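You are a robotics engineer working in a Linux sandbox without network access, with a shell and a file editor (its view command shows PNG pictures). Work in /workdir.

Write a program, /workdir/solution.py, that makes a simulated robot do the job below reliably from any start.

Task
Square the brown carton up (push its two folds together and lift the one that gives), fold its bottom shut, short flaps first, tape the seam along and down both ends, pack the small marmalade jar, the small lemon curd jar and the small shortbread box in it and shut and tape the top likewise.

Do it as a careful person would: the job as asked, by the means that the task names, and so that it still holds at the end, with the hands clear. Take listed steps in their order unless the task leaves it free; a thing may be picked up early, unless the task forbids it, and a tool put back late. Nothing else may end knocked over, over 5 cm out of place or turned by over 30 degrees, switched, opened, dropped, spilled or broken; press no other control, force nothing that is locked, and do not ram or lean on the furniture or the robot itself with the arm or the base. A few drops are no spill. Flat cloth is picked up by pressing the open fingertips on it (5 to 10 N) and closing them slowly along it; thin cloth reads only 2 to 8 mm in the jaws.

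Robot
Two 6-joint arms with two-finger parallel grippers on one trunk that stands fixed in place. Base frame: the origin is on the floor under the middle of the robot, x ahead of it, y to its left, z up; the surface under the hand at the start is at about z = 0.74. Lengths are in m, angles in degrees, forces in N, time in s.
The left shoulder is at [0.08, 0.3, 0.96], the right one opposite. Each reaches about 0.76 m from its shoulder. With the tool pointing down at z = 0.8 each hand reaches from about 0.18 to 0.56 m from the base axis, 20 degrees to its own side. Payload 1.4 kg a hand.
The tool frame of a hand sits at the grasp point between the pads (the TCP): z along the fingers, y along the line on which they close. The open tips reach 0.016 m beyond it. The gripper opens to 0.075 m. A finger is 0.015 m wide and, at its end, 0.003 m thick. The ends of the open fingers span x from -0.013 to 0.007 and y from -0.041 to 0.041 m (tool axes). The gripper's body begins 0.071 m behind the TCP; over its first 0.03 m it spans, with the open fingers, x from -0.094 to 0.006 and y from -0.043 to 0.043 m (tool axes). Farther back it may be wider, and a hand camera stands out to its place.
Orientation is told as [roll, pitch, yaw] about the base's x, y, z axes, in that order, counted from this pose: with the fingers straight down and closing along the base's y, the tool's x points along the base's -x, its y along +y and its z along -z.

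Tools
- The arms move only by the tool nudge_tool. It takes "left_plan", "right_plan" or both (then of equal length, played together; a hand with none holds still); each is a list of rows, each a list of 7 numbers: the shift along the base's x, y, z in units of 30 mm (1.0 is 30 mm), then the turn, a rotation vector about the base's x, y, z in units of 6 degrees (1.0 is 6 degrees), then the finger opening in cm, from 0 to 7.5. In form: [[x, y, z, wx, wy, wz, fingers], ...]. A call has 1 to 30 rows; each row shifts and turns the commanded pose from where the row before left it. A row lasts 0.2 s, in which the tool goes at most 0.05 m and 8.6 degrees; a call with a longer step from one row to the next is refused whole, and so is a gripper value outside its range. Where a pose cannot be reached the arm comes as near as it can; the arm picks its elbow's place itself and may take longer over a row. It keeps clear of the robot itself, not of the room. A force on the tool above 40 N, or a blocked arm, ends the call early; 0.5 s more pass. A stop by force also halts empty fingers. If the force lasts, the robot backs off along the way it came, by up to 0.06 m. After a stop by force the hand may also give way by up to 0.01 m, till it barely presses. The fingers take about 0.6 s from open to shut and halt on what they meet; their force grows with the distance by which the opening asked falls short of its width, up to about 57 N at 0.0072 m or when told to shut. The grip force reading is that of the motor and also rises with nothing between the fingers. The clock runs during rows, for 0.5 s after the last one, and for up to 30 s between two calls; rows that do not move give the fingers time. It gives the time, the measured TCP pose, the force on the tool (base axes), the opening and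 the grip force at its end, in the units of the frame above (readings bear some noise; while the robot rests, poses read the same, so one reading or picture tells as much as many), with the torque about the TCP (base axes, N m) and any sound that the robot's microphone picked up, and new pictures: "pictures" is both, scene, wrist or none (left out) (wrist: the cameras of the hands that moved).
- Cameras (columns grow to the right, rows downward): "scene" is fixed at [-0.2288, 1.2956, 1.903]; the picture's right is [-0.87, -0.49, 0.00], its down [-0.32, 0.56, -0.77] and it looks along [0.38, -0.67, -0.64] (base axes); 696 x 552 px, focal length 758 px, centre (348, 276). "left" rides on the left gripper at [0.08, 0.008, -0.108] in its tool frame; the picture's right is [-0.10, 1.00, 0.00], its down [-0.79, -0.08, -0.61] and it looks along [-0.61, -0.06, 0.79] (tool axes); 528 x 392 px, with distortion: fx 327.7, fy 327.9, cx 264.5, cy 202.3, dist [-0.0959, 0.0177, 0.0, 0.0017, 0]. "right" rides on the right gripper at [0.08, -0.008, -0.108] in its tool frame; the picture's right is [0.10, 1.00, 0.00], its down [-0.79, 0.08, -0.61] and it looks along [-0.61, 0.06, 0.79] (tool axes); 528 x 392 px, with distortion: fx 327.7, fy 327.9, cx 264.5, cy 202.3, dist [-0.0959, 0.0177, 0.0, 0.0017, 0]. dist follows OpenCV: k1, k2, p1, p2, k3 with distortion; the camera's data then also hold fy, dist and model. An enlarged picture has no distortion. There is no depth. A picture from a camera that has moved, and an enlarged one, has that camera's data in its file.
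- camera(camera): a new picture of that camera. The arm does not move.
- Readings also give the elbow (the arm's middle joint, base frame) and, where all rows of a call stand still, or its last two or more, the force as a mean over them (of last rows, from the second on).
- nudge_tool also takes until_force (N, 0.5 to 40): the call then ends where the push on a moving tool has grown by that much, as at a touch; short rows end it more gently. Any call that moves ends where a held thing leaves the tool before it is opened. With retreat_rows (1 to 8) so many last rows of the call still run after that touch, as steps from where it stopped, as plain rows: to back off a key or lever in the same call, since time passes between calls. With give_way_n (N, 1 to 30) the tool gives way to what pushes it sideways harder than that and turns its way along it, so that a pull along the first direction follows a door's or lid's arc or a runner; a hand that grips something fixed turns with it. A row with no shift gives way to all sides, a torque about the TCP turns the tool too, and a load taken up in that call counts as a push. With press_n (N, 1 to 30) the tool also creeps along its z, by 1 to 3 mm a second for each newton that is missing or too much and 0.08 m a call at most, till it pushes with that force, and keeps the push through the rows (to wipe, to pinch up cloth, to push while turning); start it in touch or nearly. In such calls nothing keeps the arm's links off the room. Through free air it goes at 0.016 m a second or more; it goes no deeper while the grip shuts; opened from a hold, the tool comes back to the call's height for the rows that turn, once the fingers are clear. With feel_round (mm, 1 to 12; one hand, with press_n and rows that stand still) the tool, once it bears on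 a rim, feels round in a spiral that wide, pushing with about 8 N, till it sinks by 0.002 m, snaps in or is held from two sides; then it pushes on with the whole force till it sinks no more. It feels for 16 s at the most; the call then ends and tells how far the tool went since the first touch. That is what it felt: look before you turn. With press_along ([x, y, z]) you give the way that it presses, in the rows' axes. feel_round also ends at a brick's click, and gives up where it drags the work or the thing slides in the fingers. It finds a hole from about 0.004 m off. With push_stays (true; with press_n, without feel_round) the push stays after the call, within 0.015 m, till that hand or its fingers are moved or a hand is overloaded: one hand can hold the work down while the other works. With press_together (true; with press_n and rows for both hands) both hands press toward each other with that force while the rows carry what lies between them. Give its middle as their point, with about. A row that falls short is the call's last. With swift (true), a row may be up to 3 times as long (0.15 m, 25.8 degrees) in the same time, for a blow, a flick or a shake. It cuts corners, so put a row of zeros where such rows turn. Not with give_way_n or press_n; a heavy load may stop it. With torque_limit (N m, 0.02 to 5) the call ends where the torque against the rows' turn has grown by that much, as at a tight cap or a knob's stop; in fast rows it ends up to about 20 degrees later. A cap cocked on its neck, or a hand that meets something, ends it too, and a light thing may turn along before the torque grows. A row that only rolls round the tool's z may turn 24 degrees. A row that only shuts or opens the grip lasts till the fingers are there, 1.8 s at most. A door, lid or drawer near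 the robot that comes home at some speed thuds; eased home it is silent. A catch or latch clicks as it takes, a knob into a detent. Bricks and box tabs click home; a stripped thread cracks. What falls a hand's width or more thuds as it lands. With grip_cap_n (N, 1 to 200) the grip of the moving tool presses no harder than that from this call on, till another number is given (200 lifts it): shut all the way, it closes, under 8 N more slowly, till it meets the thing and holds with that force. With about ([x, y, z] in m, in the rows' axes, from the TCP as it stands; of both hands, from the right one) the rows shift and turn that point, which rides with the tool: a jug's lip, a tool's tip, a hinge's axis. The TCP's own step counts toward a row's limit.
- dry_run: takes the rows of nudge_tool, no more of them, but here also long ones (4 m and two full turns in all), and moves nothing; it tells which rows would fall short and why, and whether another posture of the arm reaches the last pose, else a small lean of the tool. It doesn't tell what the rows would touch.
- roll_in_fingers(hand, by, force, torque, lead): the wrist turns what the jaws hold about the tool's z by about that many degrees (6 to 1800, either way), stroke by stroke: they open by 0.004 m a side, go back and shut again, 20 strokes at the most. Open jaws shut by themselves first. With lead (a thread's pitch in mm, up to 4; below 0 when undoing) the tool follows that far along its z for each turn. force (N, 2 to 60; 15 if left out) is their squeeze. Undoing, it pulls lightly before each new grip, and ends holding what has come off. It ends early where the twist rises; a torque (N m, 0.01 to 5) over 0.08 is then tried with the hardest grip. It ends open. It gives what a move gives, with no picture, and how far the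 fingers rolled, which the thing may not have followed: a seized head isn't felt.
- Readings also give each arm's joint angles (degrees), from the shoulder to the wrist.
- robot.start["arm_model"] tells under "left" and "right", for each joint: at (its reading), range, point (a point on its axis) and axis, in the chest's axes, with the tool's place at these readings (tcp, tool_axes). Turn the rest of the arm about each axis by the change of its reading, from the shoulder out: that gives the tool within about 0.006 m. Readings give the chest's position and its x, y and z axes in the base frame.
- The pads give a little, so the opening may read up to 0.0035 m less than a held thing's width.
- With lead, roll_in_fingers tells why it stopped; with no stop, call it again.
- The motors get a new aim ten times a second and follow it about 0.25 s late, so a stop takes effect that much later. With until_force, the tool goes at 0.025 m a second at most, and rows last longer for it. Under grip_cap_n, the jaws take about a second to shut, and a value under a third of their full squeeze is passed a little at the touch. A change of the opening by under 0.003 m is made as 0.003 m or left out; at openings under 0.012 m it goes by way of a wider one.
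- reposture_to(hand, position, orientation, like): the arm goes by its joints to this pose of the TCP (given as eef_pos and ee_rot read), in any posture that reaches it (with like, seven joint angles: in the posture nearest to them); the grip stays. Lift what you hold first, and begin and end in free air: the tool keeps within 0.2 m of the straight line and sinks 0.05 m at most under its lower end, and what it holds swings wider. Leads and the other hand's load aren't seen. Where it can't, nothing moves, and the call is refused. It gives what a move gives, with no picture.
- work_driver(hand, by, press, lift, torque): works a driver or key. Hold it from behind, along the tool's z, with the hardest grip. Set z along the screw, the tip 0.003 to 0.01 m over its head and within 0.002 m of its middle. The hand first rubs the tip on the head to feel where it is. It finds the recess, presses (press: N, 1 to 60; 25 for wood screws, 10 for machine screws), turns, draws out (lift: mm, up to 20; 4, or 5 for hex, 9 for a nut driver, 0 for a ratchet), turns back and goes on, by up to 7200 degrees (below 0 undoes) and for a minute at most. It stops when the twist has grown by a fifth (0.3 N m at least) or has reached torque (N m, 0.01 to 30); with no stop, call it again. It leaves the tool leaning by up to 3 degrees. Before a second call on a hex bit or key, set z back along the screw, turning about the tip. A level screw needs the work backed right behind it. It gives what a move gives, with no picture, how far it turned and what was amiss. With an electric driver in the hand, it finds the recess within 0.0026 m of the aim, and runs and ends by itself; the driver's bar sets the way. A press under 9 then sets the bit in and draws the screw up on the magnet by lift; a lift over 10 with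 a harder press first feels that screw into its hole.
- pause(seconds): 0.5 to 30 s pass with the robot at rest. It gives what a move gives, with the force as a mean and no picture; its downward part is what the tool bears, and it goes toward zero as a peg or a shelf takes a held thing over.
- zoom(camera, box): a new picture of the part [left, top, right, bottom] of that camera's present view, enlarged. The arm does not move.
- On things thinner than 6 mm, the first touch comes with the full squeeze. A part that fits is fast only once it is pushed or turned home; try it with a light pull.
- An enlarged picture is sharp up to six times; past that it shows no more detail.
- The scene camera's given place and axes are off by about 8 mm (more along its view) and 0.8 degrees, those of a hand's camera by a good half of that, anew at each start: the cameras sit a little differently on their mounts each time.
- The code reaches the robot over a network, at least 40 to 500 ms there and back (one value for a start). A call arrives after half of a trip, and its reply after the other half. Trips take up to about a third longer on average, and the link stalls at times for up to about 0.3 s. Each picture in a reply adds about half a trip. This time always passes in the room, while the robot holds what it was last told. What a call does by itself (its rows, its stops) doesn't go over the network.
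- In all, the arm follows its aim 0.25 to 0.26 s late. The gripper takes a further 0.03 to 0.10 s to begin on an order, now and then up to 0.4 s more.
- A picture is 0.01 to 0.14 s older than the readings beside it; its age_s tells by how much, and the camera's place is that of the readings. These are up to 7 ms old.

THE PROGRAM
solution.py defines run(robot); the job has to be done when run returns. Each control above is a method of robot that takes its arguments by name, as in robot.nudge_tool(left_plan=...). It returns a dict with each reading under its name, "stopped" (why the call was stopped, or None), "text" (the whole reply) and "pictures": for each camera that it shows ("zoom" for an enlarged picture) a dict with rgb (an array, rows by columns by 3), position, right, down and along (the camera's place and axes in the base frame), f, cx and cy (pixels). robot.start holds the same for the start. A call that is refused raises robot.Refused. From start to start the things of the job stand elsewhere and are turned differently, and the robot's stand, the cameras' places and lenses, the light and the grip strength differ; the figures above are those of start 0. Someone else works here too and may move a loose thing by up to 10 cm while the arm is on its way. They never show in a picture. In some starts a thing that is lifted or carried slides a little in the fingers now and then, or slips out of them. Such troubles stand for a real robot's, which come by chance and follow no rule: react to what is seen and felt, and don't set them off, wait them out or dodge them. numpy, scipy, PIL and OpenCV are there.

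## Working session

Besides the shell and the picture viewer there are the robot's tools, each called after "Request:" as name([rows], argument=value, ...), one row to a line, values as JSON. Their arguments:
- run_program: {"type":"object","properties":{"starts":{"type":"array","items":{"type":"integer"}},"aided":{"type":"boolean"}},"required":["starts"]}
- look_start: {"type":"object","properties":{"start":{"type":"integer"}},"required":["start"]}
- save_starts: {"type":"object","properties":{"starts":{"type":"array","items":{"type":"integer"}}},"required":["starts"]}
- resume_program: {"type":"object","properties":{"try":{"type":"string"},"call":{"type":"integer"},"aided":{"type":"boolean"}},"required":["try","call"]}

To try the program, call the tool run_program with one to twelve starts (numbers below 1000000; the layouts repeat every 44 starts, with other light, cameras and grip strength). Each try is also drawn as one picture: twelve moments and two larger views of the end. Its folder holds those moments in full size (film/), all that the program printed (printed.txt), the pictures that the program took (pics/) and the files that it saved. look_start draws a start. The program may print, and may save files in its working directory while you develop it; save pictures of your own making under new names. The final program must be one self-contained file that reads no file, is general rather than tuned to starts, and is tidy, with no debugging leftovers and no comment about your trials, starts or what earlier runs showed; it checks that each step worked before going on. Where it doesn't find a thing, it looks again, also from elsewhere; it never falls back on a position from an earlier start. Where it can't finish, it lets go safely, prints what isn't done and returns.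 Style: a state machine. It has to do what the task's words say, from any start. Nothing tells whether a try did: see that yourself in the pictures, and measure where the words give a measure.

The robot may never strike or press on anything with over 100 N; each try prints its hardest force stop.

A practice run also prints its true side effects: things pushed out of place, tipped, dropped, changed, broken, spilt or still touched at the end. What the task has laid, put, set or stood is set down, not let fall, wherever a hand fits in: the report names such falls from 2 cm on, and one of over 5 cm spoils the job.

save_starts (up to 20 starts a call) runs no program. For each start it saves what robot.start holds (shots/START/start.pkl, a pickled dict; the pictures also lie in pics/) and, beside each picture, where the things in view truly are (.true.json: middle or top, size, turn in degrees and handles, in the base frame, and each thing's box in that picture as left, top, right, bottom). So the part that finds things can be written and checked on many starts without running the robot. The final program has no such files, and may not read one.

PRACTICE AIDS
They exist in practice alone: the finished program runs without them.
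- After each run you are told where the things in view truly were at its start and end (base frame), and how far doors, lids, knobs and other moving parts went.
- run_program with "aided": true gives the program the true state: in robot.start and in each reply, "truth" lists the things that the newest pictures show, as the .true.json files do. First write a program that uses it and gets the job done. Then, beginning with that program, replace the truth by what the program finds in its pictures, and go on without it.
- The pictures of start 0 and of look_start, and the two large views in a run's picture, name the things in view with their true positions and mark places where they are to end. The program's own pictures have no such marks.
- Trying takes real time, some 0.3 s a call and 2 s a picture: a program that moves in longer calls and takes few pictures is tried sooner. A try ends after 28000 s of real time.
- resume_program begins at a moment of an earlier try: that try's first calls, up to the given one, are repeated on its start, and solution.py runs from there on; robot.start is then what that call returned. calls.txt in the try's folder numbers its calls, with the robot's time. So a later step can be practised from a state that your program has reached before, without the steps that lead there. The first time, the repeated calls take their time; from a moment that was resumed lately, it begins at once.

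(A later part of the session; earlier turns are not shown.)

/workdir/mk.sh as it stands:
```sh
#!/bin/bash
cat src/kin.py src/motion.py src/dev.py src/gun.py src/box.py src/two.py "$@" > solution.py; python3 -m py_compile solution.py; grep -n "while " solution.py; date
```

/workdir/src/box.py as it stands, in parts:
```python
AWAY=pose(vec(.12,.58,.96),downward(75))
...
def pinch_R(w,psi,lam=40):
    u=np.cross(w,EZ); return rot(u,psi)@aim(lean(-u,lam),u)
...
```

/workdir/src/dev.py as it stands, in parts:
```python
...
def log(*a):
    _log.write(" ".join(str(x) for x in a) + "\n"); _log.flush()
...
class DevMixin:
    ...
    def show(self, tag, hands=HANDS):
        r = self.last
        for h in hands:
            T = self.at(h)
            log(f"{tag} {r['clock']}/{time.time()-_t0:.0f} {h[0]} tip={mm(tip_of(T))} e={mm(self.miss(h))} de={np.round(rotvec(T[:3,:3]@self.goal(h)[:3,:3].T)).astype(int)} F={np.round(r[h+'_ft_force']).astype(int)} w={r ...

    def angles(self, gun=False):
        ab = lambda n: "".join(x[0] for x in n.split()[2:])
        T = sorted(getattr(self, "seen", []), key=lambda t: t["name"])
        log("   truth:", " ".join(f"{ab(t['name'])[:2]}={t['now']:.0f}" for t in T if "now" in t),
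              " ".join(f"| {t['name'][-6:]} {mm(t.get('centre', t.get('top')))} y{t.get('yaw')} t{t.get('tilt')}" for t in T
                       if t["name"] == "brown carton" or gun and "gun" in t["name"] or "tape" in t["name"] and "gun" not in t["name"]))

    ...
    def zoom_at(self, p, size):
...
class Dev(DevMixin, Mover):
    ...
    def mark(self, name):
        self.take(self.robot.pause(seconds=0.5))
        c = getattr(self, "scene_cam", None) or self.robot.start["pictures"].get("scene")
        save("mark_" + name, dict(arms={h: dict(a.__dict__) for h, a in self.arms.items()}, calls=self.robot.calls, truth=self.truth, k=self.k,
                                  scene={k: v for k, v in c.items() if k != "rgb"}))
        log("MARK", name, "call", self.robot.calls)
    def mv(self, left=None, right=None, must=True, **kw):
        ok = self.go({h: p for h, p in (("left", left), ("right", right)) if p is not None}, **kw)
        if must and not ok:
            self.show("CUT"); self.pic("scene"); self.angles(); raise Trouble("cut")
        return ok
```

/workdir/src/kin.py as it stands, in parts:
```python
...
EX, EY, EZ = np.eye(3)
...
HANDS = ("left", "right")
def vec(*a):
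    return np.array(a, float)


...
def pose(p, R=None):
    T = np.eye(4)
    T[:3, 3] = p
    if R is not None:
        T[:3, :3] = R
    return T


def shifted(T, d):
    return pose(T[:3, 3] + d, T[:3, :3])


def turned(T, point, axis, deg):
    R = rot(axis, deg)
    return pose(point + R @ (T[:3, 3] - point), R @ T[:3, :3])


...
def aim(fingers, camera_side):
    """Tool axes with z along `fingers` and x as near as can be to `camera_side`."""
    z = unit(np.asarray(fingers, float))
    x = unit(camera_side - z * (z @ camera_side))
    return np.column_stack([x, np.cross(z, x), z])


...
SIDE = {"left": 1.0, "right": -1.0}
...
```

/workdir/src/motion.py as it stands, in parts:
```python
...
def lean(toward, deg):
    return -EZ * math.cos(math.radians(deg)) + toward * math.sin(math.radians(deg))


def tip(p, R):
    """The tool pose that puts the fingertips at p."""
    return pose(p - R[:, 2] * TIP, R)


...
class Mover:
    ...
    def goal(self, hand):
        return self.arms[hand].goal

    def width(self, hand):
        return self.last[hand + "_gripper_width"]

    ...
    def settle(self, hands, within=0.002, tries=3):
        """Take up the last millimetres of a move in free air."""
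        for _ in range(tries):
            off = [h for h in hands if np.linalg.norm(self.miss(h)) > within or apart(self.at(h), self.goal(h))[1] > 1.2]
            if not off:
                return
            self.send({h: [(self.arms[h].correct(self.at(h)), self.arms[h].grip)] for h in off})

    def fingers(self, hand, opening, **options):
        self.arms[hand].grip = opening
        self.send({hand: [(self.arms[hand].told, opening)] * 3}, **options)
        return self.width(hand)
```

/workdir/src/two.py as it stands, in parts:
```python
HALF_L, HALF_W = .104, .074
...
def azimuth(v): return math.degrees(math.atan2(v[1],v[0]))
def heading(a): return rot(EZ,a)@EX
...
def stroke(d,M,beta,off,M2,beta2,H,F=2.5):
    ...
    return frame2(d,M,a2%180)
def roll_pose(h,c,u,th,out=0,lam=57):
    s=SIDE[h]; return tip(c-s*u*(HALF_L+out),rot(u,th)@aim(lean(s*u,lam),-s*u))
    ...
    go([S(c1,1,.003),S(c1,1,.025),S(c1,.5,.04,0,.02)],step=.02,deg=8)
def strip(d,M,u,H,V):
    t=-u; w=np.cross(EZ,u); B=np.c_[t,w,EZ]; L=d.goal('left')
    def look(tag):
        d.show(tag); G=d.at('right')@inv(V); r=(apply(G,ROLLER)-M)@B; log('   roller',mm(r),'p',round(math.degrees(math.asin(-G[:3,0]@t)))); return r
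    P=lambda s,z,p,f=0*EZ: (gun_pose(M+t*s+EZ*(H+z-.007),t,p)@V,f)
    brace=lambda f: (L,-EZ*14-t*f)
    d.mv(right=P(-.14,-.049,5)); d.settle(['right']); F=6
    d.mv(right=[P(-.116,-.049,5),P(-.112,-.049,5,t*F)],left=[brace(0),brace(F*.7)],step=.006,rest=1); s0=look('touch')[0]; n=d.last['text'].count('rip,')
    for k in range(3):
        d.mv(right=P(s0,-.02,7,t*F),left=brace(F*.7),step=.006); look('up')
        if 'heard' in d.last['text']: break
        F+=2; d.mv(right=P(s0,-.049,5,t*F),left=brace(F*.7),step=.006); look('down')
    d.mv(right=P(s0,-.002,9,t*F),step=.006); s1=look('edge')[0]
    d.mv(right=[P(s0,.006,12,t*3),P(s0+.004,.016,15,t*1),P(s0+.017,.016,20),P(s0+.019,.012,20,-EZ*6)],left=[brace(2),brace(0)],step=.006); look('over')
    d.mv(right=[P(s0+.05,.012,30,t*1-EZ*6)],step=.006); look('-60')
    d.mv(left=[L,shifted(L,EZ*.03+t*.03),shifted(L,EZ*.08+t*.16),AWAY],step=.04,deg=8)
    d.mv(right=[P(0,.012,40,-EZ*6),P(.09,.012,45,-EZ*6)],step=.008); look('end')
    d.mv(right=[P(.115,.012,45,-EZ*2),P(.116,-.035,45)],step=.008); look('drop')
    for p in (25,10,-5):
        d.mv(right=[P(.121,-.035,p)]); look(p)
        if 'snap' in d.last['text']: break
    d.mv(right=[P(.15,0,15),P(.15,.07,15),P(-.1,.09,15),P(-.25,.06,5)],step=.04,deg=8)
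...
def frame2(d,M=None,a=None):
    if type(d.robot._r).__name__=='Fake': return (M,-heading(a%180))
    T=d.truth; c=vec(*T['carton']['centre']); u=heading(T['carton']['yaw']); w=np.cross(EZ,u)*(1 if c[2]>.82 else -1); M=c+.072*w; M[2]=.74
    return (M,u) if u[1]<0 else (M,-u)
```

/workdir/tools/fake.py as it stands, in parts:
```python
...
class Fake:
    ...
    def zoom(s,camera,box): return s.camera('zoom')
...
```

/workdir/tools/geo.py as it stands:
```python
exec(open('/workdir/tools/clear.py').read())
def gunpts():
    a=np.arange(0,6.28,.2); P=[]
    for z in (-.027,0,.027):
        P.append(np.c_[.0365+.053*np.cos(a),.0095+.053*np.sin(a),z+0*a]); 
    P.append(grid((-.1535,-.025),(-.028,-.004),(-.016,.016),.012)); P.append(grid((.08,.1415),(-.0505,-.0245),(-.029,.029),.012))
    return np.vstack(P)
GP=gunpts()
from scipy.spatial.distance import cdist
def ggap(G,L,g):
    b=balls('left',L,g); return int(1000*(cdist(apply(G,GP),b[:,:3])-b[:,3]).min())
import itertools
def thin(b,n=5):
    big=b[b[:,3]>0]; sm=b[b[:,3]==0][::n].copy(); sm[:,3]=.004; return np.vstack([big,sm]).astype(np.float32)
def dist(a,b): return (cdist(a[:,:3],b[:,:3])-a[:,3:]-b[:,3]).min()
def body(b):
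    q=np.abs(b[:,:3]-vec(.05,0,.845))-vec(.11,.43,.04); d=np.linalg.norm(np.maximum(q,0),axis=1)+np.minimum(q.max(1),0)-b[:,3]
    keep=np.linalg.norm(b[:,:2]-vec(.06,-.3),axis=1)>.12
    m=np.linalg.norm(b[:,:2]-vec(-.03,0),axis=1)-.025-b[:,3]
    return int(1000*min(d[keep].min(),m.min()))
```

Request:
resume_program(try="056_start17", call=179, aided=true)

```text
start 17: the program ran to its end; ended at 361 s after 52 calls; force stops 0; side effects: none; picture: runs/059_start17/film.png
truly, at the start (base frame, m): brown carton middle [0.421, 0.073, 0.742], turned -95.0 degrees; small marmalade jar middle [0.397, 0.376, 0.771], turned 36.0 degrees; brown carton inside top [0.382, 0.076, 0.813], turned -95.0 degrees; small lemon curd jar middle [0.524, 0.442, 0.771], turned 104.0 degrees; small shortbread box middle [0.574, -0.13, 0.76], turned 68.0 degrees; brown carton back bottom flap middle [0.329, -0.06, 0.751], turned to 0.0 degrees (shut 90.0, open 0.0); brown carton left bottom flap middle [0.346, 0.109, 0.748], turned to 0.0 degrees (shut 90.0, open 0.0); brown carton back wall middle [0.41, -0.067, 0.751], turned to 178.0 degrees (shut 90.0, open 0.0); brown carton front bottom flap middle [0.34, 0.079, 0.742], turned to 0.0 degrees (shut 90.0, open 0.0); brown carton left wall middle [0.424, 0.103, 0.748], turned to 2.0 degrees (shut 90.0, open 0.0); brown carton back top flap middle [0.491, -0.073, 0.751], turned to 0.0 degrees (shut 90.0, open 0.0); brown carton left top flap middle [0.501, 0.097, 0.748], turned to 0.0 degrees (shut 90.0, open 0.0); brown carton front top flap middle [0.502, 0.066, 0.742], turned to 0.0 degrees (shut 90.0, open 0.0); red tape gun middle [0.532, -0.289, 0.769], turned 3.0 degrees
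truly, at the end (base frame, m): brown carton middle [0.421, -0.011, 0.856], turned 96.0 degrees; small marmalade jar middle [0.397, 0.376, 0.771], turned 36.0 degrees; small lemon curd jar middle [0.524, 0.442, 0.771], turned 104.0 degrees; small shortbread box middle [0.574, -0.13, 0.76], turned 68.0 degrees; brown carton left wall middle [0.36, -0.118, 0.856], turned to 88.2 degrees (shut 90.0, open 0.0); brown carton right wall middle [0.338, 0.084, 0.856], turned to 88.2 degrees (shut 90.0, open 0.0); brown carton right bottom flap middle [0.341, 0.049, 0.898], turned to 89.7 degrees (shut 90.0, open 0.0); brown carton left bottom flap middle [0.357, -0.083, 0.898], turned to 89.8 degrees (shut 90.0, open 0.0); brown carton left top flap middle [0.36, -0.118, 0.779], turned to 0.0 degrees (shut 90.0, open 0.0); brown carton right top flap middle [0.338, 0.084, 0.779], turned to -0.0 degrees (shut 90.0, open 0.0); brown carton front bottom flap middle [0.385, -0.015, 0.902], turned to 90.1 degrees (shut 90.0, open 0.0); brown carton back bottom flap middle [0.313, -0.019, 0.902], turned to 89.8 degrees (shut 90.0, open 0.0); brown carton back wall middle [0.278, -0.023, 0.856], turned to 91.8 degrees (shut 90.0, open 0.0); brown carton front top flap middle [0.42, -0.011, 0.775], turned to 1.2 degrees (shut 90.0, open 0.0); brown carton back top flap middle [0.277, -0.023, 0.775], turned to -0.8 degrees (shut 90.0, open 0.0); red tape gun middle [0.356, -0.404, 0.769], turned 179.0 degrees
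truly, parts that move: brown carton back bottom flap turns from 90 (shut) to 0 (open) degrees: 0 at the start, 0 to 90 on the way, 89.8 at the end; brown carton left bottom flap turns from 90 (shut) to 0 (open) degrees: 0 at the start, 0 to 89.8 on the way, 89.8 at the end; brown carton back wall turns from 90 (shut) to 0 (open) degrees: 178 at the start, 91.7 to 178 on the way, 91.8 at the end; brown carton front bottom flap turns from 90 (shut) to 0 (open) degrees: 0 at the start, 0 to 90.2 on the way, 90.1 at the end; brown carton left wall turns from 90 (shut) to 0 (open) degrees: 2 at the start, 2 to 88.2 on the way, 88.2 at the end; brown carton back top flap turns from 90 (shut) to 0 (open) degrees: 0 at the start, -0.8 to 0.2 on the way, -0.8 at the end; brown carton left top flap turns from 90 (shut) to 0 (open) degrees: 0 at the start, 0 to 0 on the way, 0 at the end; brown carton front top flap turns from 90 (shut) to 0 (open) degrees: 0 at the start, 0 to 1.2 on the way, 1.2 at the end
```

```bash
cd /workdir && ./L | sed 's/bb=.*|/|/' | cut -c1-160
```

```text
cage 303.2/12 l tip=[402  64 859] e=[ 2  1 -5] de=[0 0 0] F=[10  6 -1] w=59.8
cage 303.2/12 r tip=[ 369 -133  870] e=[10  1  6] de=[ 0 -3  0] F=[ -8 -12   0] w=60.2
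   truth: | carton [459 -19 857] y108.0 t90
up 304.7/17 l tip=[398  65 888] e=[-2  2 -7] de=[1 1 0] F=[ 3  6 -5] w=59.8
up 304.7/17 r tip=[ 367 -133  897] e=[8 1 2] de=[ 0 -2  0] F=[-2 -6 -6] w=60.2
   truth: | carton [454 -17 884] y108.0 t90
   truth: | carton [454 -17 884] y108.0 t90
   truth: | carton [453 -17 884] y109.0 t90
clamp 316.4/42 l tip=[403  65 860] e=[ 3  2 -4] de=[1 0 1] F=[12  1  1] w=59.8
clamp 316.4/42 r tip=[ 369 -135  869] e=[10 -1  5] de=[ 0 -2 -1] F=[-6 -6  0] w=59.8
turned 317.9/45 l tip=[386 100 857] e=[-11   5  -7] de=[1 3 0] F=[ 8  0 -1] w=59.8
turned 317.9/45 r tip=[313 -92 869] e=[12 -2  5] de=[ 0 -3  0] F=[ 8 -1  0] w=59.8
straight 319.8/48 l tip=[416 108 932] e=[ 5 -1 -2] de=[-1 -1 -1] F=[-1 -1 -4] w=59.5
straight 319.8/48 r tip=[ 291 -101  937] e=[4 3 3] de=[ 1 -1  0] F=[-1  3 -4] w=59.8
   truth: | carton [427   0 856] y95.0 t90
clamp68,10,0 324.8/55 l tip=[347  98 863] e=[ 1  0 -2] de=[0 0 0] F=[ 2 11  1] w=0.0
clamp68,10,0 324.8/55 r tip=[ 368 -107  866] e=[4 2 1] de=[ 1 -1  0] F=[  7 -10  -3] w=0.0
   truth: | carton [427  -5 856] y95.0 t90
up 326.2/59 l tip=[348  83 910] e=[  2 -15  15] de=[-3 -3 -3] F=[-1 -1 -5] w=0.0
up 326.2/59 r tip=[357 -87 914] e=[-8 23 19] de=[6 0 3] F=[ 2  0 -3] w=0.0
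   truth: | carton [427  -5 856] y95.0 t90
   truth: | carton [427  -5 856] y95.0 t90
   truth: | carton [427  -5 856] y95.0 t90
down 334.1/74 l tip=[352 112 886] e=[ 7 -5 21] de=[-3 -4 -2] F=[-5 -3  2] w=0.0
down 334.1/74 r tip=[ 369 -125  875] e=[ 3  5 10] de=[ 3 -1  0] F=[-7  5  2] w=0.0
   truth: | carton [427  -5 856] y95.0 t90
clamp68,10,4 337.9/81 l tip=[351  93 868] e=[4 0 3] de=[ 0 -1  0] F=[ 0 12  3] w=40.1
clamp68,10,4 337.9/81 r tip=[ 369 -113  866] e=[5 2 1] de=[ 1 -1  0] F=[  7 -12  -4] w=40.1
   truth: | carton [425  -9 856] y97.0 t90
up 339.3/85 l tip=[353  80 911] e=[  7 -12  16] de=[-2 -3 -2] F=[ 0  0 -3] w=40.1
up 339.3/85 r tip=[365 -99 908] e=[ 1 16 13] de=[ 4 -1  2] F=[-1  0 -4] w=40.1
   truth: | carton [424  -7 856] y96.0 t90
   truth: | carton [424  -7 856] y96.0 t90
   truth: | carton [424  -7 856] y96.0 t90
down 347.3/101 l tip=[354 106 888] e=[10 -6 23] de=[-3 -5 -2] F=[-3 -1  2] w=40.1
down 347.3/101 r tip=[ 369 -135  868] e=[ 3 -1  3] de=[ 1 -1  0] F=[-7  3  1] w=40.1
   truth: | carton [424  -7 856] y96.0 t90
clamp57,10,4 351.3/111 l tip=[351  88 870] e=[10 -1  5] de=[ 0 -2  1] F=[-9 12 -2] w=40.1
clamp57,10,4 351.3/111 r tip=[ 370 -119  864] e=[ 7 -1 -1] de=[ 0 -1  0] F=[  9 -13  -2] w=40.1
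   truth: | carton [423 -14 857] y97.0 t90
up 352.8/115 l tip=[349  88 900] e=[ 7 -1  5] de=[-1 -1  0] F=[-1  8 -6] w=40.1
up 352.8/115 r tip=[ 365 -117  895] e=[2 1 0] de=[ 0 -1  0] F=[  1 -10  -5] w=40.1
   truth: | carton [418 -13 860] y96.0 t89
   truth: | carton [417 -13 860] y96.0 t89
   truth: | carton [416 -13 860] y96.0 t89
down 360.7/133 l tip=[345 103 880] e=[ 5 -5 15] de=[-2 -3 -2] F=[-1 -1  4] w=40.1
down 360.7/133 r tip=[ 370 -130  873] e=[4 8 8] de=[3 0 0] F=[-2  3  2] w=40.1
   truth: | carton [421 -11 856] y96.0 t90
```

Request:
run_program(starts=[17], aided=true)

```text
start 17: the program ran to its end; ended at 43 s after 32 calls; force stops 0; side effects: none; picture: runs/060_start17/film.png
truly, at the start (base frame, m): brown carton middle [0.421, 0.073, 0.742], turned -95.0 degrees; small marmalade jar middle [0.397, 0.376, 0.771], turned 36.0 degrees; brown carton inside top [0.382, 0.076, 0.813], turned -95.0 degrees; small lemon curd jar middle [0.524, 0.442, 0.771], turned 104.0 degrees; small shortbread box middle [0.574, -0.13, 0.76], turned 68.0 degrees; brown carton back bottom flap middle [0.329, -0.06, 0.751], turned to 0.0 degrees (shut 90.0, open 0.0); brown carton left bottom flap middle [0.346, 0.109, 0.748], turned to 0.0 degrees (shut 90.0, open 0.0); brown carton back wall middle [0.41, -0.067, 0.751], turned to 178.0 degrees (shut 90.0, open 0.0); brown carton front bottom flap middle [0.34, 0.079, 0.742], turned to 0.0 degrees (shut 90.0, open 0.0); brown carton left wall middle [0.424, 0.103, 0.748], turned to 2.0 degrees (shut 90.0, open 0.0); brown carton back top flap middle [0.491, -0.073, 0.751], turned to 0.0 degrees (shut 90.0, open 0.0); brown carton left top flap middle [0.501, 0.097, 0.748], turned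 to 0.0 degrees (shut 90.0, open 0.0); brown carton front top flap middle [0.502, 0.066, 0.742], turned to 0.0 degrees (shut 90.0, open 0.0); red tape gun middle [0.532, -0.289, 0.769], turned 3.0 degrees
truly, at the end (base frame, m): brown carton middle [0.425, 0.036, 0.742], turned -95.0 degrees; small marmalade jar middle [0.397, 0.376, 0.771], turned 36.0 degrees; brown carton inside top [0.386, 0.039, 0.813], turned -95.0 degrees; small lemon curd jar middle [0.524, 0.442, 0.771], turned 104.0 degrees; small shortbread box middle [0.574, -0.13, 0.76], turned 68.0 degrees; brown carton back wall middle [0.413, -0.104, 0.751], turned to 178.0 degrees (shut 90.0, open 0.0); brown carton back bottom flap middle [0.332, -0.097, 0.751], turned to 0.0 degrees (shut 90.0, open 0.0); brown carton back top flap middle [0.494, -0.111, 0.751], turned to 0.0 degrees (shut 90.0, open 0.0); brown carton left wall middle [0.428, 0.066, 0.748], turned to 2.0 degrees (shut 90.0, open 0.0); brown carton front bottom flap middle [0.344, 0.043, 0.742], turned to 0.1 degrees (shut 90.0, open 0.0); brown carton front top flap middle [0.506, 0.029, 0.742], turned to 0.1 degrees (shut 90.0, open 0.0); brown carton left bottom flap middle [0.351, 0.072, 0.748], turned to 0.0 degrees (shut 90.0, open 0.0); brown carton left top flap middle [0.505, 0.059, 0.748], turned to 0.0 degrees (shut 90.0, open 0.0); red tape gun middle [0.532, -0.289, 0.769], turned 3.0 degrees; carton leaflet middle [0.8, 0.104, 0.873], turned -92.0 degrees
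truly, parts that move: brown carton back bottom flap turns from 90 (shut) to 0 (open) degrees: 0 at the start, 0 to 0 on the way, 0 at the end; brown carton left bottom flap turns from 90 (shut) to 0 (open) degrees: 0 at the start, 0 to 0 on the way, 0 at the end; brown carton back wall turns from 90 (shut) to 0 (open) degrees: 178 at the start, 178 to 178 on the way, 178 at the end; brown carton front bottom flap turns from 90 (shut) to 0 (open) degrees: 0 at the start, 0 to 0.1 on the way, 0.1 at the end; brown carton left wall turns from 90 (shut) to 0 (open) degrees: 2 at the start, 2 to 2 on the way, 2 at the end; brown carton back top flap turns from 90 (shut) to 0 (open) degrees: 0 at the start, 0 to 0 on the way, 0 at the end; brown carton left top flap turns from 90 (shut) to 0 (open) degrees: 0 at the start, 0 to 0 on the way, 0 at the end; brown carton front top flap turns from 90 (shut) to 0 (open) degrees: 0 at the start, 0 to 0.1 on the way, 0.1 at the end
```

```bash
cd /workdir && ./L | sed 's/truth:.*|/|/' | cut -c1-160
```

```text
press0,0,8 3.9/7 r tip=[411 -50 751] e=[ 0 -3 -1] de=[-1  0  0] F=[ 1  1 11] w=0.0
   | carton [421  73 745] y-95.0 t2
drag 5.8/13 r tip=[411 -75 751] e=[ 4 11 -1] de=[ 2 -1  0] F=[8 9 8] w=0.0
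   | carton [421  50 745] y-95.0 t2
back 7.8/20 r tip=[409 -62 751] e=[ -1 -16  -1] de=[-3  1  0] F=[ -8 -11  10] w=0.0
   | carton [421  57 745] y-95.0 t2
press0,5,8 12.2/31 r tip=[413 -50 752] e=[ 3 -4  0] de=[-2 -1 -1] F=[ 5  3 15] w=49.6
   | carton [421  60 742] y-95.0 t0
drag 14.2/38 r tip=[413 -76 751] e=[ 6 10 -1] de=[ 1 -2  0] F=[ 7 10  7] w=49.6
   | carton [420  39 745] y-95.0 t2
back 16.1/43 r tip=[411 -55 752] e=[ 0 -9  0] de=[-1  0  0] F=[-8 -9  9] w=49.6
   | carton [422  54 742] y-96.0 t0
press40,0,8 23.8/57 r tip=[409 -46 753] e=[-1  1  1] de=[1 0 0] F=[ 0  1 14] w=0.0
   | carton [422  54 745] y-96.0 t2
drag 25.8/64 r tip=[405 -77 753] e=[-2 10  1] de=[2 0 1] F=[5 7 4] w=0.0
   | carton [418  27 745] y-95.0 t2
back 27.7/70 r tip=[413 -51 753] e=[ 3 -5  1] de=[ 0  0 -1] F=[-6 -7 13] w=0.0
   | carton [424  47 745] y-94.0 t2
press0,0,20 36.2/89 r tip=[410 -51 749] e=[ 0 -4 -3] de=[-1  0  0] F=[ 1  0 24] w=0.0
   | carton [424  47 742] y-94.0 t0
drag 38.1/95 r tip=[409 -74 749] e=[ 2 13 -3] de=[ 3 -1  0] F=[ 4 12 17] w=0.0
   | carton [426  29 745] y-94.0 t2
back 40.1/101 r tip=[410 -63 750] e=[ -1 -17  -2] de=[-3  1  0] F=[ -6 -13  22] w=0.0
   | carton [426  29 742] y-94.0 t0
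```

```bash
cd /workdir && python3 - <<'E'
import cv2,numpy as np,glob
fs=[f'runs/056_start17/pics/{n}_zoom.png' for n in (201,207,212,218)]+sorted(glob.glob('runs/059_start17/pics/*zoom.png'))[3:6:2]
ims=[cv2.resize(cv2.imread(f),(464,368)) for f in fs]
cv2.imwrite('view/m.png',np.vstack([np.hstack(ims[:3]),np.hstack(ims[3:])]))
E
```

```text
(no output)
```

View /workdir/view/m.png

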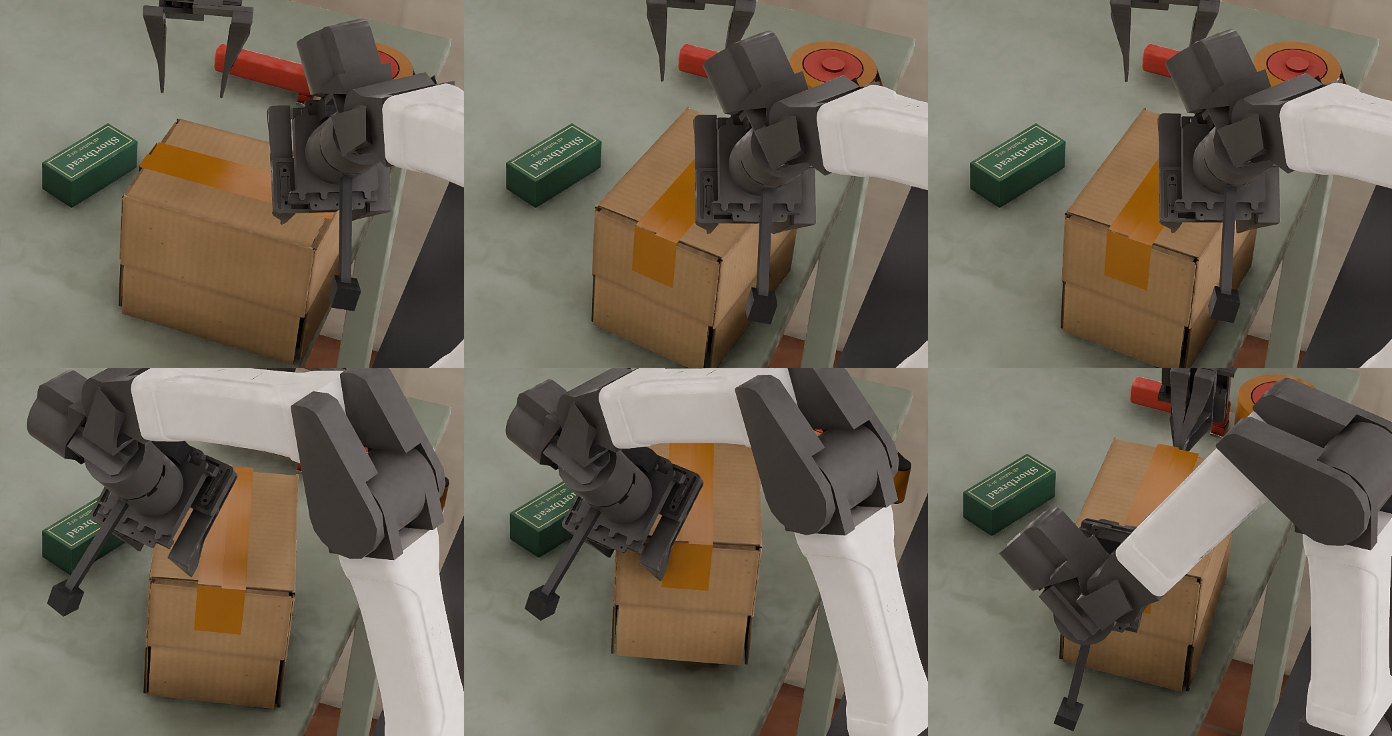

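```bash
cd /workdir && cat > exp/f3.py <<'E'
def run(robot):
    global HALF_L
    d=Dev(robot,('056','round')); H=.164; M,u=frame2(d,vec(.38,-.036,.74),107); w=np.cross(EZ,u)
    def look(tag): d.show(tag); d.zoom_at(M+EZ*.12,.5); d.angles()
    def go(L,**k): return d.mv(left=[x['left'] for x in L],right=[x['right'] for x in L],**k)
    def test(lam,F,g,dw,z0):
        S=lambda z,out=0,f=0: {h:(roll_pose(h,M+EZ*z+np.cross(EZ,u)*dw,u,0,out,lam),SIDE[h]*u*f,g) for h in HANDS}
        go([S(.16,.04),S(z0,.02)],free=True,step=.04,deg=8); go([S(z0),S(z0,0,F)],step=.01,rest=1); d.show(f'clamp{lam},{F},{g},{dw},{z0}')
        go([S(z0+.025,0,F)],step=.015); look('up'); go([S(z0,0,F),S(z0,.02),S(.16,.04)],step=.015); look('down')
    a=azimuth(-u); stroke(d,M,a-45,9.6,vec(.35,0,.74),43,H); look('straight'); M,u=frame2(d,vec(.35,0,.74),90)
    for k in ((62,8,0,.045,.11),(62,8,0,0,.085),(62,8,0,0,.12),(50,8,0,0,.11)):
        test(*k); M,u=frame2(d,M,90)
    a=azimuth(-u); stroke(d,M,a-45,9.6,vec(.35,0,.74),137,H); look('across'); M,u=frame2(d,vec(.35,0,.74),0); u=np.cross(EZ,u); u=u if u[1]<0 else -u
    HALF_L=.074; test(62,8,0,0,.115)
E
./mk.sh exp/f3.py && python3 tools/fake.py
```

```text
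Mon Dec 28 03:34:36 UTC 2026
end t 54
```

Request:
resume_program(try="056_start17", call=179, aided=true)

```text
start 17: the program ran to its end; ended at 355 s after 40 calls; force stops 0; side effects: none; picture: runs/061_start17/film.png
truly, at the start (base frame, m): brown carton middle [0.421, 0.073, 0.742], turned -95.0 degrees; small marmalade jar middle [0.397, 0.376, 0.771], turned 36.0 degrees; brown carton inside top [0.382, 0.076, 0.813], turned -95.0 degrees; small lemon curd jar middle [0.524, 0.442, 0.771], turned 104.0 degrees; small shortbread box middle [0.574, -0.13, 0.76], turned 68.0 degrees; brown carton back bottom flap middle [0.329, -0.06, 0.751], turned to 0.0 degrees (shut 90.0, open 0.0); brown carton left bottom flap middle [0.346, 0.109, 0.748], turned to 0.0 degrees (shut 90.0, open 0.0); brown carton back wall middle [0.41, -0.067, 0.751], turned to 178.0 degrees (shut 90.0, open 0.0); brown carton front bottom flap middle [0.34, 0.079, 0.742], turned to 0.0 degrees (shut 90.0, open 0.0); brown carton left wall middle [0.424, 0.103, 0.748], turned to 2.0 degrees (shut 90.0, open 0.0); brown carton back top flap middle [0.491, -0.073, 0.751], turned to 0.0 degrees (shut 90.0, open 0.0); brown carton left top flap middle [0.501, 0.097, 0.748], turned to 0.0 degrees (shut 90.0, open 0.0); brown carton front top flap middle [0.502, 0.066, 0.742], turned to 0.0 degrees (shut 90.0, open 0.0); red tape gun middle [0.532, -0.289, 0.769], turned 3.0 degrees
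truly, at the end (base frame, m): brown carton middle [0.364, 0.065, 0.856], turned 179.0 degrees; small marmalade jar middle [0.397, 0.376, 0.771], turned 36.0 degrees; small lemon curd jar middle [0.524, 0.442, 0.771], turned 104.0 degrees; small shortbread box middle [0.574, -0.13, 0.76], turned 68.0 degrees; brown carton back wall middle [0.358, -0.079, 0.856], turned to 91.7 degrees (shut 90.0, open 0.0); brown carton front bottom flap middle [0.363, 0.029, 0.902], turned to 90.1 degrees (shut 90.0, open 0.0); brown carton back bottom flap middle [0.358, -0.043, 0.902], turned to 89.8 degrees (shut 90.0, open 0.0); brown carton left bottom flap middle [0.427, -0.007, 0.898], turned to 89.8 degrees (shut 90.0, open 0.0); brown carton right bottom flap middle [0.295, -0.007, 0.898], turned to 89.7 degrees (shut 90.0, open 0.0); brown carton back top flap middle [0.358, -0.079, 0.775], turned to -0.1 degrees (shut 90.0, open 0.0); brown carton front top flap middle [0.364, 0.064, 0.775], turned to 0.2 degrees (shut 90.0, open 0.0); brown carton left wall middle [0.463, -0.009, 0.856], turned to 88.3 degrees (shut 90.0, open 0.0); brown carton right wall middle [0.259, -0.006, 0.856], turned to 88.3 degrees (shut 90.0, open 0.0); brown carton left top flap middle [0.463, -0.009, 0.779], turned to 0.0 degrees (shut 90.0, open 0.0); brown carton right top flap middle [0.259, -0.006, 0.779], turned to -0.0 degrees (shut 90.0, open 0.0); red tape gun middle [0.356, -0.404, 0.769], turned 179.0 degrees
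truly, parts that move: brown carton back bottom flap turns from 90 (shut) to 0 (open) degrees: 0 at the start, 0 to 90 on the way, 89.8 at the end; brown carton left bottom flap turns from 90 (shut) to 0 (open) degrees: 0 at the start, 0 to 89.8 on the way, 89.8 at the end; brown carton back wall turns from 90 (shut) to 0 (open) degrees: 178 at the start, 91.7 to 178 on the way, 91.7 at the end; brown carton front bottom flap turns from 90 (shut) to 0 (open) degrees: 0 at the start, 0 to 90.2 on the way, 90.1 at the end; brown carton left wall turns from 90 (shut) to 0 (open) degrees: 2 at the start, 2 to 88.3 on the way, 88.3 at the end; brown carton back top flap turns from 90 (shut) to 0 (open) degrees: 0 at the start, -0.2 to 0 on the way, -0.1 at the end; brown carton left top flap turns from 90 (shut) to 0 (open) degrees: 0 at the start, 0 to 0 on the way, 0 at the end; brown carton front top flap turns from 90 (shut) to 0 (open) degrees: 0 at the start, 0 to 0.3 on the way, 0.2 at the end
```

```bash
cd /workdir && ./L | sed 's/truth:.*| carton/| carton/' | cut -c1-120
```

```text
clamp 302.8/15 l tip=[403  64 860] e=[ 2  1 -4] de=[0 0 0] F=[11  2  0] w=59.8
clamp 302.8/15 r tip=[ 367 -136  868] e=[ 7 -2  4] de=[ 0 -2 -1] F=[-7 -7  0] w=59.8
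turned 304.3/19 l tip=[389 101 860] e=[-9  6 -4] de=[ 1  2 -1] F=[-6  2 -2] w=59.8
turned 304.3/19 r tip=[311 -90 872] e=[11  0  8] de=[ 0 -3  0] F=[7 0 1] w=59.8
straight 306.2/23 l tip=[416 107 932] e=[ 3 -2 -2] de=[-1 -1 -1] F=[-1  0 -4] w=59.5
straight 306.2/23 r tip=[ 290 -102  938] e=[5 2 4] de=[ 1 -2  0] F=[ 0  4 -5] w=59.8
   | carton [430  -2 856] y93.0 t90
clamp62,8,0,0.045,0.11 310.8/33 l tip=[403 101 851] e=[5 0 1] de=[ 0 -1  0] F=[2 9 3] w=0.0
clamp62,8,0,0.045,0.11 310.8/33 r tip=[ 413 -106  851] e=[5 2 1] de=[ 0 -1  0] F=[  6 -10  -2] w=0.0
up 311.8/35 l tip=[401 101 874] e=[ 3  1 -1] de=[0 0 0] F=[-2  6 -6] w=0.0
up 311.8/35 r tip=[ 411 -105  873] e=[ 3  2 -2] de=[ 0 -1  0] F=[ 0 -6 -5] w=0.0
   | carton [430  -5 856] y93.0 t90
down 314.8/44 l tip=[396 141 900] e=[1 1 0] de=[ 0 -1 -1] F=[ 0 -2 -6] w=0.0
down 314.8/44 r tip=[ 413 -145  900] e=[3 3 0] de=[1 0 0] F=[ 1  1 -4] w=0.0
   truth: bb=90 bt=-0 bw=92 fb=90 ft=0 lt=0 rb=90 rt=-0 rw=88 
clamp62,8,0,0,0.085 318.9/52 l tip=[358  96 827] e=[5 1 2] de=[ 0 -1  0] F=[ 2 10  3] w=0.0
clamp62,8,0,0,0.085 318.9/52 r tip=[ 366 -111  825] e=[3 1 0] de=[0 0 0] F=[  6 -11  -3] w=0.0
up 319.9/54 l tip=[357  96 850] e=[4 1 0] de=[ 0 -1  0] F=[-2  6 -6] w=0.0
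up 319.9/54 r tip=[ 365 -111  850] e=[1 2 0] de=[0 0 0] F=[-1 -7 -5] w=0.0
   | carton [431 -10 856] y93.0 t90
down 323.1/60 l tip=[355 137 902] e=[4 2 2] de=[ 0 -1 -1] F=[-1 -3 -5] w=0.0
down 323.1/60 r tip=[ 369 -148  903] e=[3 4 3] de=[ 1 -1  0] F=[ 0  1 -4] w=0.0
   | carton [431 -10 856] y92.0 t90
clamp62,8,0,0,0.12 326.5/67 l tip=[361  91 860] e=[5 0 0] de=[ 0 -1  1] F=[ 3 10  4] w=0.0
clamp62,8,0,0,0.12 326.5/67 r tip=[ 368 -116  862] e=[5 1 2] de=[ 0 -1  0] F=[  9 -11  -2] w=0.0
up 327.6/70 l tip=[358  92 885] e=[3 0 0] de=[ 0 -1  1] F=[-1  7 -5] w=0.0
up 327.6/70 r tip=[ 365 -116  887] e=[2 1 2] de=[ 0  0 -1] F=[ 0 -8 -5] w=0.0
   | carton [431 -15 856] y92.0 t90
down 330.2/76 l tip=[356 133 900] e=[2 2 0] de=[ 0 -1  0] F=[ 0 -3 -5] w=0.0
down 330.2/76 r tip=[ 370 -153  904] e=[6 4 4] de=[ 1 -1  0] F=[-1  2 -5] w=0.0
   | carton [431 -15 856] y92.0 t90
clamp50,8,0,0,0.11 334.1/85 l tip=[364  88 852] e=[8 1 2] de=[ 0 -2  1] F=[-6 11  0] w=0.0
clamp50,8,0,0,0.11 334.1/85 r tip=[ 368 -122  848] e=[ 5  0 -2] de=[ 0 -1 -1] F=[ 10 -10  -1] w=0.0
up 335.1/88 l tip=[361  87 875] e=[6 1 0] de=[ 0 -1  1] F=[-1  8 -6] w=0.0
up 335.1/88 r tip=[ 366 -122  872] e=[ 3  0 -3] de=[ 0  0 -1] F=[ 0 -9 -5] w=0.0
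   | carton [432 -21 856] y91.0 t90
down 337.9/95 l tip=[359 125 900] e=[ 5 -2  0] de=[ 0 -1 -1] F=[-1 -2 -5] w=0.0
down 337.9/95 r tip=[ 369 -161  901] e=[5 1 1] de=[ 1 -1  0] F=[ 1  2 -5] w=0.0
   | carton [432 -22 856] y91.0 t90
clamp 341.8/104 l tip=[412  76 859] e=[ 9  3 -5] de=[ 1 -1  1] F=[12  1  0] w=59.8
clamp 341.8/104 r tip=[ 321 -114  866] e=[7 1 2] de=[ 0 -1 -1] F=[-6 -7 -1] w=60.2
turned 344.3/111 l tip=[275  61 866] e=[4 2 2] de=[ 0 -1  0] F=[ 3 -1  2] w=59.8
turned 344.3/111 r tip=[429 -71 868] e=[ 2 -7  4] de=[-1 -1  0] F=[-8 -6 -2] w=60.5
across 346.1/115 l tip=[261  70 938] e=[ 5 -2  4] de=[-1 -1  1] F=[ 1  0 -5] w=59.8
across 346.1/115 r tip=[445 -74 933] e=[ 3  3 -1] de=[ 1 -1  0] F=[-2  2 -4] w=60.2
   | carton [358  67 856] y-178.0 t90
clamp62,8,0,0,0.115 350.6/124 l tip=[366  69 857] e=[8 0 2] de=[ 0 -2  1] F=[1 9 4] w=0.0
clamp62,8,0,0,0.115 350.6/124 r tip=[366 -79 854] e=[ 3  0 -1] de=[ 0 -1  0] F=[  6 -10  -4] w=0.0
up 351.7/127 l tip=[364  70 879] e=[ 6  1 -1] de=[ 0 -1  1] F=[-1  7 -6] w=0.0
up 351.7/127 r tip=[365 -78 877] e=[ 2  1 -3] de=[0 0 0] F=[ 0 -7 -6] w=0.0
   | carton [364  64 856] y179.0 t90
down 354.4/133 l tip=[361 109 901] e=[4 0 1] de=[ 0 -2 -1] F=[ 0 -4 -5] w=0.0
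down 354.4/133 r tip=[ 367 -117  901] e=[3 2 1] de=[ 0 -1  0] F=[-1  3 -6] w=0.0
   | carton [364  65 856] y179.0 t90
```

```bash
cd /workdir && python3 - <<'E'
s=open('src/two.py').read()
a=s.index('def roll_pose'); b=s.index('def strip')
new='''def roll_pose(h,M,u,th,out=0,back=0,a=.034,g=.06):
    w=np.cross(EZ,u); i=SIDE[h]*u; b=math.sqrt(g*g-a*a); o=(w*b+i*a)/g
    T=tip(i*(b/2-HALF_L-out)+w*(a/2-.003-HALF_W-back)+EZ*.035,aim(lean(o,np.interp(th,(0,90),(58,100))),-o))
    t=math.radians(th); z=.082*math.cos(t)+.074*math.sin(t)+.005*math.sin(2*t)
    return shifted(turned(T,vec(0,0,0),u,-th),M+EZ*z)
def roll(d,M,u,M2,F=8):
    def S(th,out=0,back=0,f=0,dz=0): return {h:(shifted(roll_pose(h,M+(M2-M)*th/90,u,th,out,back),EZ*dz),SIDE[h]*u*f) for h in HANDS}
    def go(L,**k): return d.mv(left=[x['left'] for x in L],right=[x['right'] for x in L],**k)
    go([S(0,.025,.025,0,.07),S(0,.012,.012)],grip=6,free=True,step=.04,deg=8); d.settle(HANDS,.004,1)
    go([S(0),S(0,f=F)],step=.01,rest=1); d.show('clamp')
    go([S(th,f=F) for th in (10,22,35,45)],step=.015,deg=5); d.show('lifted'); d.zoom_at(M+EZ*.1,.45); d.angles()
    go([S(th,f=F) for th in (60,75,90)],step=.015,deg=5); d.show('rolled'); d.zoom_at(M+EZ*.1,.45); d.angles()
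    go([S(90,.002),S(90,.012,.012),S(90,.025,.05)],step=.02,deg=8)
def stand(d,C,u,M,u2,hh=.095):
    """C: middle of the upper wall"""
    w=np.cross(EZ,u); w2=np.cross(EZ,u2); LAM=42; DU=.045
    P=pose(C+u*DU-w*0.092+EZ*0.012,pinch_R(w,68,LAM))
    d.mv(right=[shifted(P,-P[:3,2]*.06+EZ*0.04),shifted(P,-P[:3,2]*.05)],grip=6,free=True,step=.04,deg=8); d.settle(['right'],0.003,1)
    d.mv(right=P,step=0.015); d.fingers('right',0); d.show('pinch',['right']); assert d.width('right')>.0005
    def S(a,dz,psi):
        a=math.radians(a); H=M+u2*DU-w2*.072+w2*(.144*math.cos(a)-hh*math.sin(a))+EZ*(.144*math.sin(a)+hh*math.cos(a)+dz)
        return pose(H-lean(w2,psi)*.045,pinch_R(w2,psi,LAM))
    d.mv(right=[shifted(P,EZ*0.03),S(52,.012,42),S(40,.008,30)],step=0.02); d.zoom_at(M+EZ*.1,.45); d.angles()
    d.mv(right=[S(*s) for s in ((36,0,27),(24,0,18),(12,0,9),(0,0,0))],step=0.012); d.settle(['right'],.003,1)
    d.mv(right=(d.goal('right'),-EZ*4)); d.show('stood',['right']); d.zoom_at(M+EZ*.1,.45); d.angles()
'''
s=s[:a]+new+s[b:]
s=s.replace("L=d.goal('left')\n    def look(tag):","L=d.goal('left')\n    def look(tag):")
open('src/two.py','w').write(s)
E
cat > exp/s4.py <<'E'
def run(robot):
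    d=Dev(robot,('056','round')); H=.164; M,u=frame2(d,vec(.38,-.036,.74),107); real=type(robot).__name__!='Fake'
    def look(): d.zoom_at(M+EZ*.12,.5); d.angles(1)
    a=azimuth(-u); stroke(d,M,a-45,9.6,vec(.36,0,.74),43,H); look(); M,u=frame2(d,vec(.36,0,.74),90); w=np.cross(EZ,u)
    M2=vec(.37,0,.74); roll(d,M,u,M2); d.mv(left=AWAY,step=.045,deg=8); look(); d.mark('side'); C=M2+w*.036+EZ*.146
    if real:
        C=max((vec(*d.truth[n]['centre']) for n in ('carton','carton back wall')),key=lambda c:c[2]); log(C); assert C[2]>.87 and d.truth['carton']['tilt']%180<5
        u=heading(d.truth['carton']['yaw']); u=u if u[1]<0 else -u
    stand(d,C,u,vec(.37,0,.74),heading(-85)); d.mark('upright')
E
./mk.sh exp/s4.py && python3 tools/fake.py -v
```

```text
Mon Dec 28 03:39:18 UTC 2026
t=5 {'l': 20, 'r': 20} gap 153 body 111 z 116 stroke:514 run:589 
t=6 {'l': 40, 'r': 45} gap 113 body 135 z 125 stroke:516 run:589 
t=8 {'l': 28, 'r': 33} gap 119 body 70 z 132 stroke:517 run:589 
t=9 {'l': 11, 'r': 30} gap 142 body 57 z 129 stroke:518 run:589 
t=13 {'l': 9, 'r': 8} gap 101 body -25 z 103 roll:535 run:590 
t=14 {'l': 11, 'r': 8} gap 106 body -29 z 104 settle:327 roll:535 run:590 
t=15 {'l': 12, 'r': 11} gap 4 body -15 z 107 roll:536 run:590 
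t=18 {'l': 19, 'r': 17} gap 14 body -1 z 135 roll:537 run:590 
t=23 {'l': 49, 'r': 48} gap 28 body 104 z 179 roll:538 run:590 
t=28 {'l': 0, 'r': 0} gap 24 body 111 z 127 roll:538 run:590 row 20/21 r q=[  26    7  127   15   58 -118]
t=30 {'l': 0, 'r': 0} gap 80 body 124 z 108 roll:539 run:590 row 1/7 r q=[  25    7  128   18   62 -118]
t=34 {'l': -61} gap 174 body 111 z 159 run:590 row 8/17 l q=[ 10  -9 130  45  57 180]
t=38 {'l': 0} gap 254 body 64 z 179 run:590 row 0/16 l q=[ -1  -8 126  58  61 118]
t=41 {'r': 0} gap 325 body 32 z 149 stand:544 run:594 row 0/15 r q=[  21   -5  128   28   62 -118]
t=42 {'r': 0} gap 327 body 32 z 148 settle:327 stand:544 run:594 row 0/1 r q=[ 62  -8 174 -62 109 -69]
t=44 {'r': 1} gap 312 body 27 z 130 stand:545 run:594 row 0/4 r q=[ 60  -1 173 -67 106 -71]
t=45 {'r': 9} gap 313 body 41 z 143 fingers:331 stand:545 run:594 
t=48 {'r': 9} gap 313 body 50 z 161 stand:549 run:594 
t=51 {'r': 43} gap 358 body 147 z 128 stand:550 run:594 
t=52 {'r': 45} gap 440 body 185 z 116 settle:327 stand:550 run:594 
t=53 {'r': 44} gap 440 body 183 z 99 stand:551 run:594 
end t 53
```

```bash
cd /workdir && sed -i 's/back=0,a=.034,g=.06/back=0,a=.044,g=.06/; s/aim(lean(o,np.interp(th,(0,90),(58,100))),-o))/aim(lean(o,np.interp(th,(0,90),(50,100))),-o-EZ))/' src/two.py && sed -i 's/M2=vec(.37,0,.74)/M2=vec(.40,0,.74)/; s/vec(.36,0,.74),43,H/vec(.37,0,.74),45,H/' exp/s4.py && ./mk.sh exp/s4.py && python3 tools/fake.py -v
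```

```text
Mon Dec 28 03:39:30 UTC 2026
t=5 {'l': 20, 'r': 20} gap 153 body 111 z 116 stroke:514 run:589 
t=6 {'l': 40, 'r': 45} gap 113 body 135 z 125 stroke:516 run:589 
t=8 {'l': 28, 'r': 36} gap 119 body 85 z 132 stroke:517 run:589 
t=9 {'l': 10, 'r': 32} gap 142 body 72 z 129 stroke:518 run:589 
t=12 {'l': 17, 'r': 16} gap 105 body -2 z 115 roll:535 run:590 
t=13 {'l': 19, 'r': 16} gap 103 body -5 z 114 settle:327 roll:535 run:590 
t=15 {'l': 20, 'r': 19} gap 31 body 9 z 121 roll:536 run:590 
t=17 {'l': 26, 'r': 25} gap 43 body 31 z 152 roll:537 run:590 
t=20 {'l': 38, 'r': 40} gap 71 body 122 z 124 roll:538 run:590 
t=22 {'l': 40, 'r': 42} gap 87 body 160 z 110 roll:539 run:590 
t=26 {'l': 13} gap 189 body 78 z 171 run:590 
t=31 {'r': 2} gap 342 body 41 z 142 stand:544 run:594 row 20/21 r q=[ 53  -2 173 -66  99 -73]
t=31 {'r': 2} gap 343 body 41 z 141 settle:327 stand:544 run:594 row 0/1 r q=[ 53  -3 173 -63 101 -72]
t=33 {'r': 5} gap 325 body 51 z 131 stand:545 run:594 
t=34 {'r': 13} gap 327 body 52 z 144 fingers:331 stand:545 run:594 
t=37 {'r': 13} gap 323 body 71 z 162 stand:549 run:594 
t=41 {'r': 43} gap 358 body 148 z 129 stand:550 run:594 
t=41 {'r': 45} gap 441 body 185 z 122 settle:327 stand:550 run:594 
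t=43 {'r': 44} gap 441 body 183 z 105 stand:551 run:594 
end t 43
```

```bash
cd /workdir && sed -i 's/go(\[S(0,.025,.025,0,.07),S(0,.012,.012)\]/go([S(0,.018,.008,0,.07),S(0,.012,.006)]/' src/two.py && sed -i 's/M2=vec(.40,0,.74)/M2=vec(.41,0,.74)/; s/vec(.37,0,.74),45,H/vec(.38,0,.74),46,H/' exp/s4.py && ./mk.sh exp/s4.py && python3 tools/fake.py
```

```text
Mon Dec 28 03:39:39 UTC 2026
t=12 {'l': 17, 'r': 17} gap 105 body 3 z 115 roll:535 run:590 
t=13 {'l': 20, 'r': 17} gap 103 body 0 z 114 settle:327 roll:535 run:590 
t=31 {'r': 3} gap 346 body 49 z 142 stand:544 run:594 row 20/21 r q=[ 50  -1 172 -66  96 -74]
t=31 {'r': 3} gap 347 body 49 z 141 settle:327 stand:544 run:594 row 0/1 r q=[ 51  -2 172 -64  98 -73]
end t 43
```

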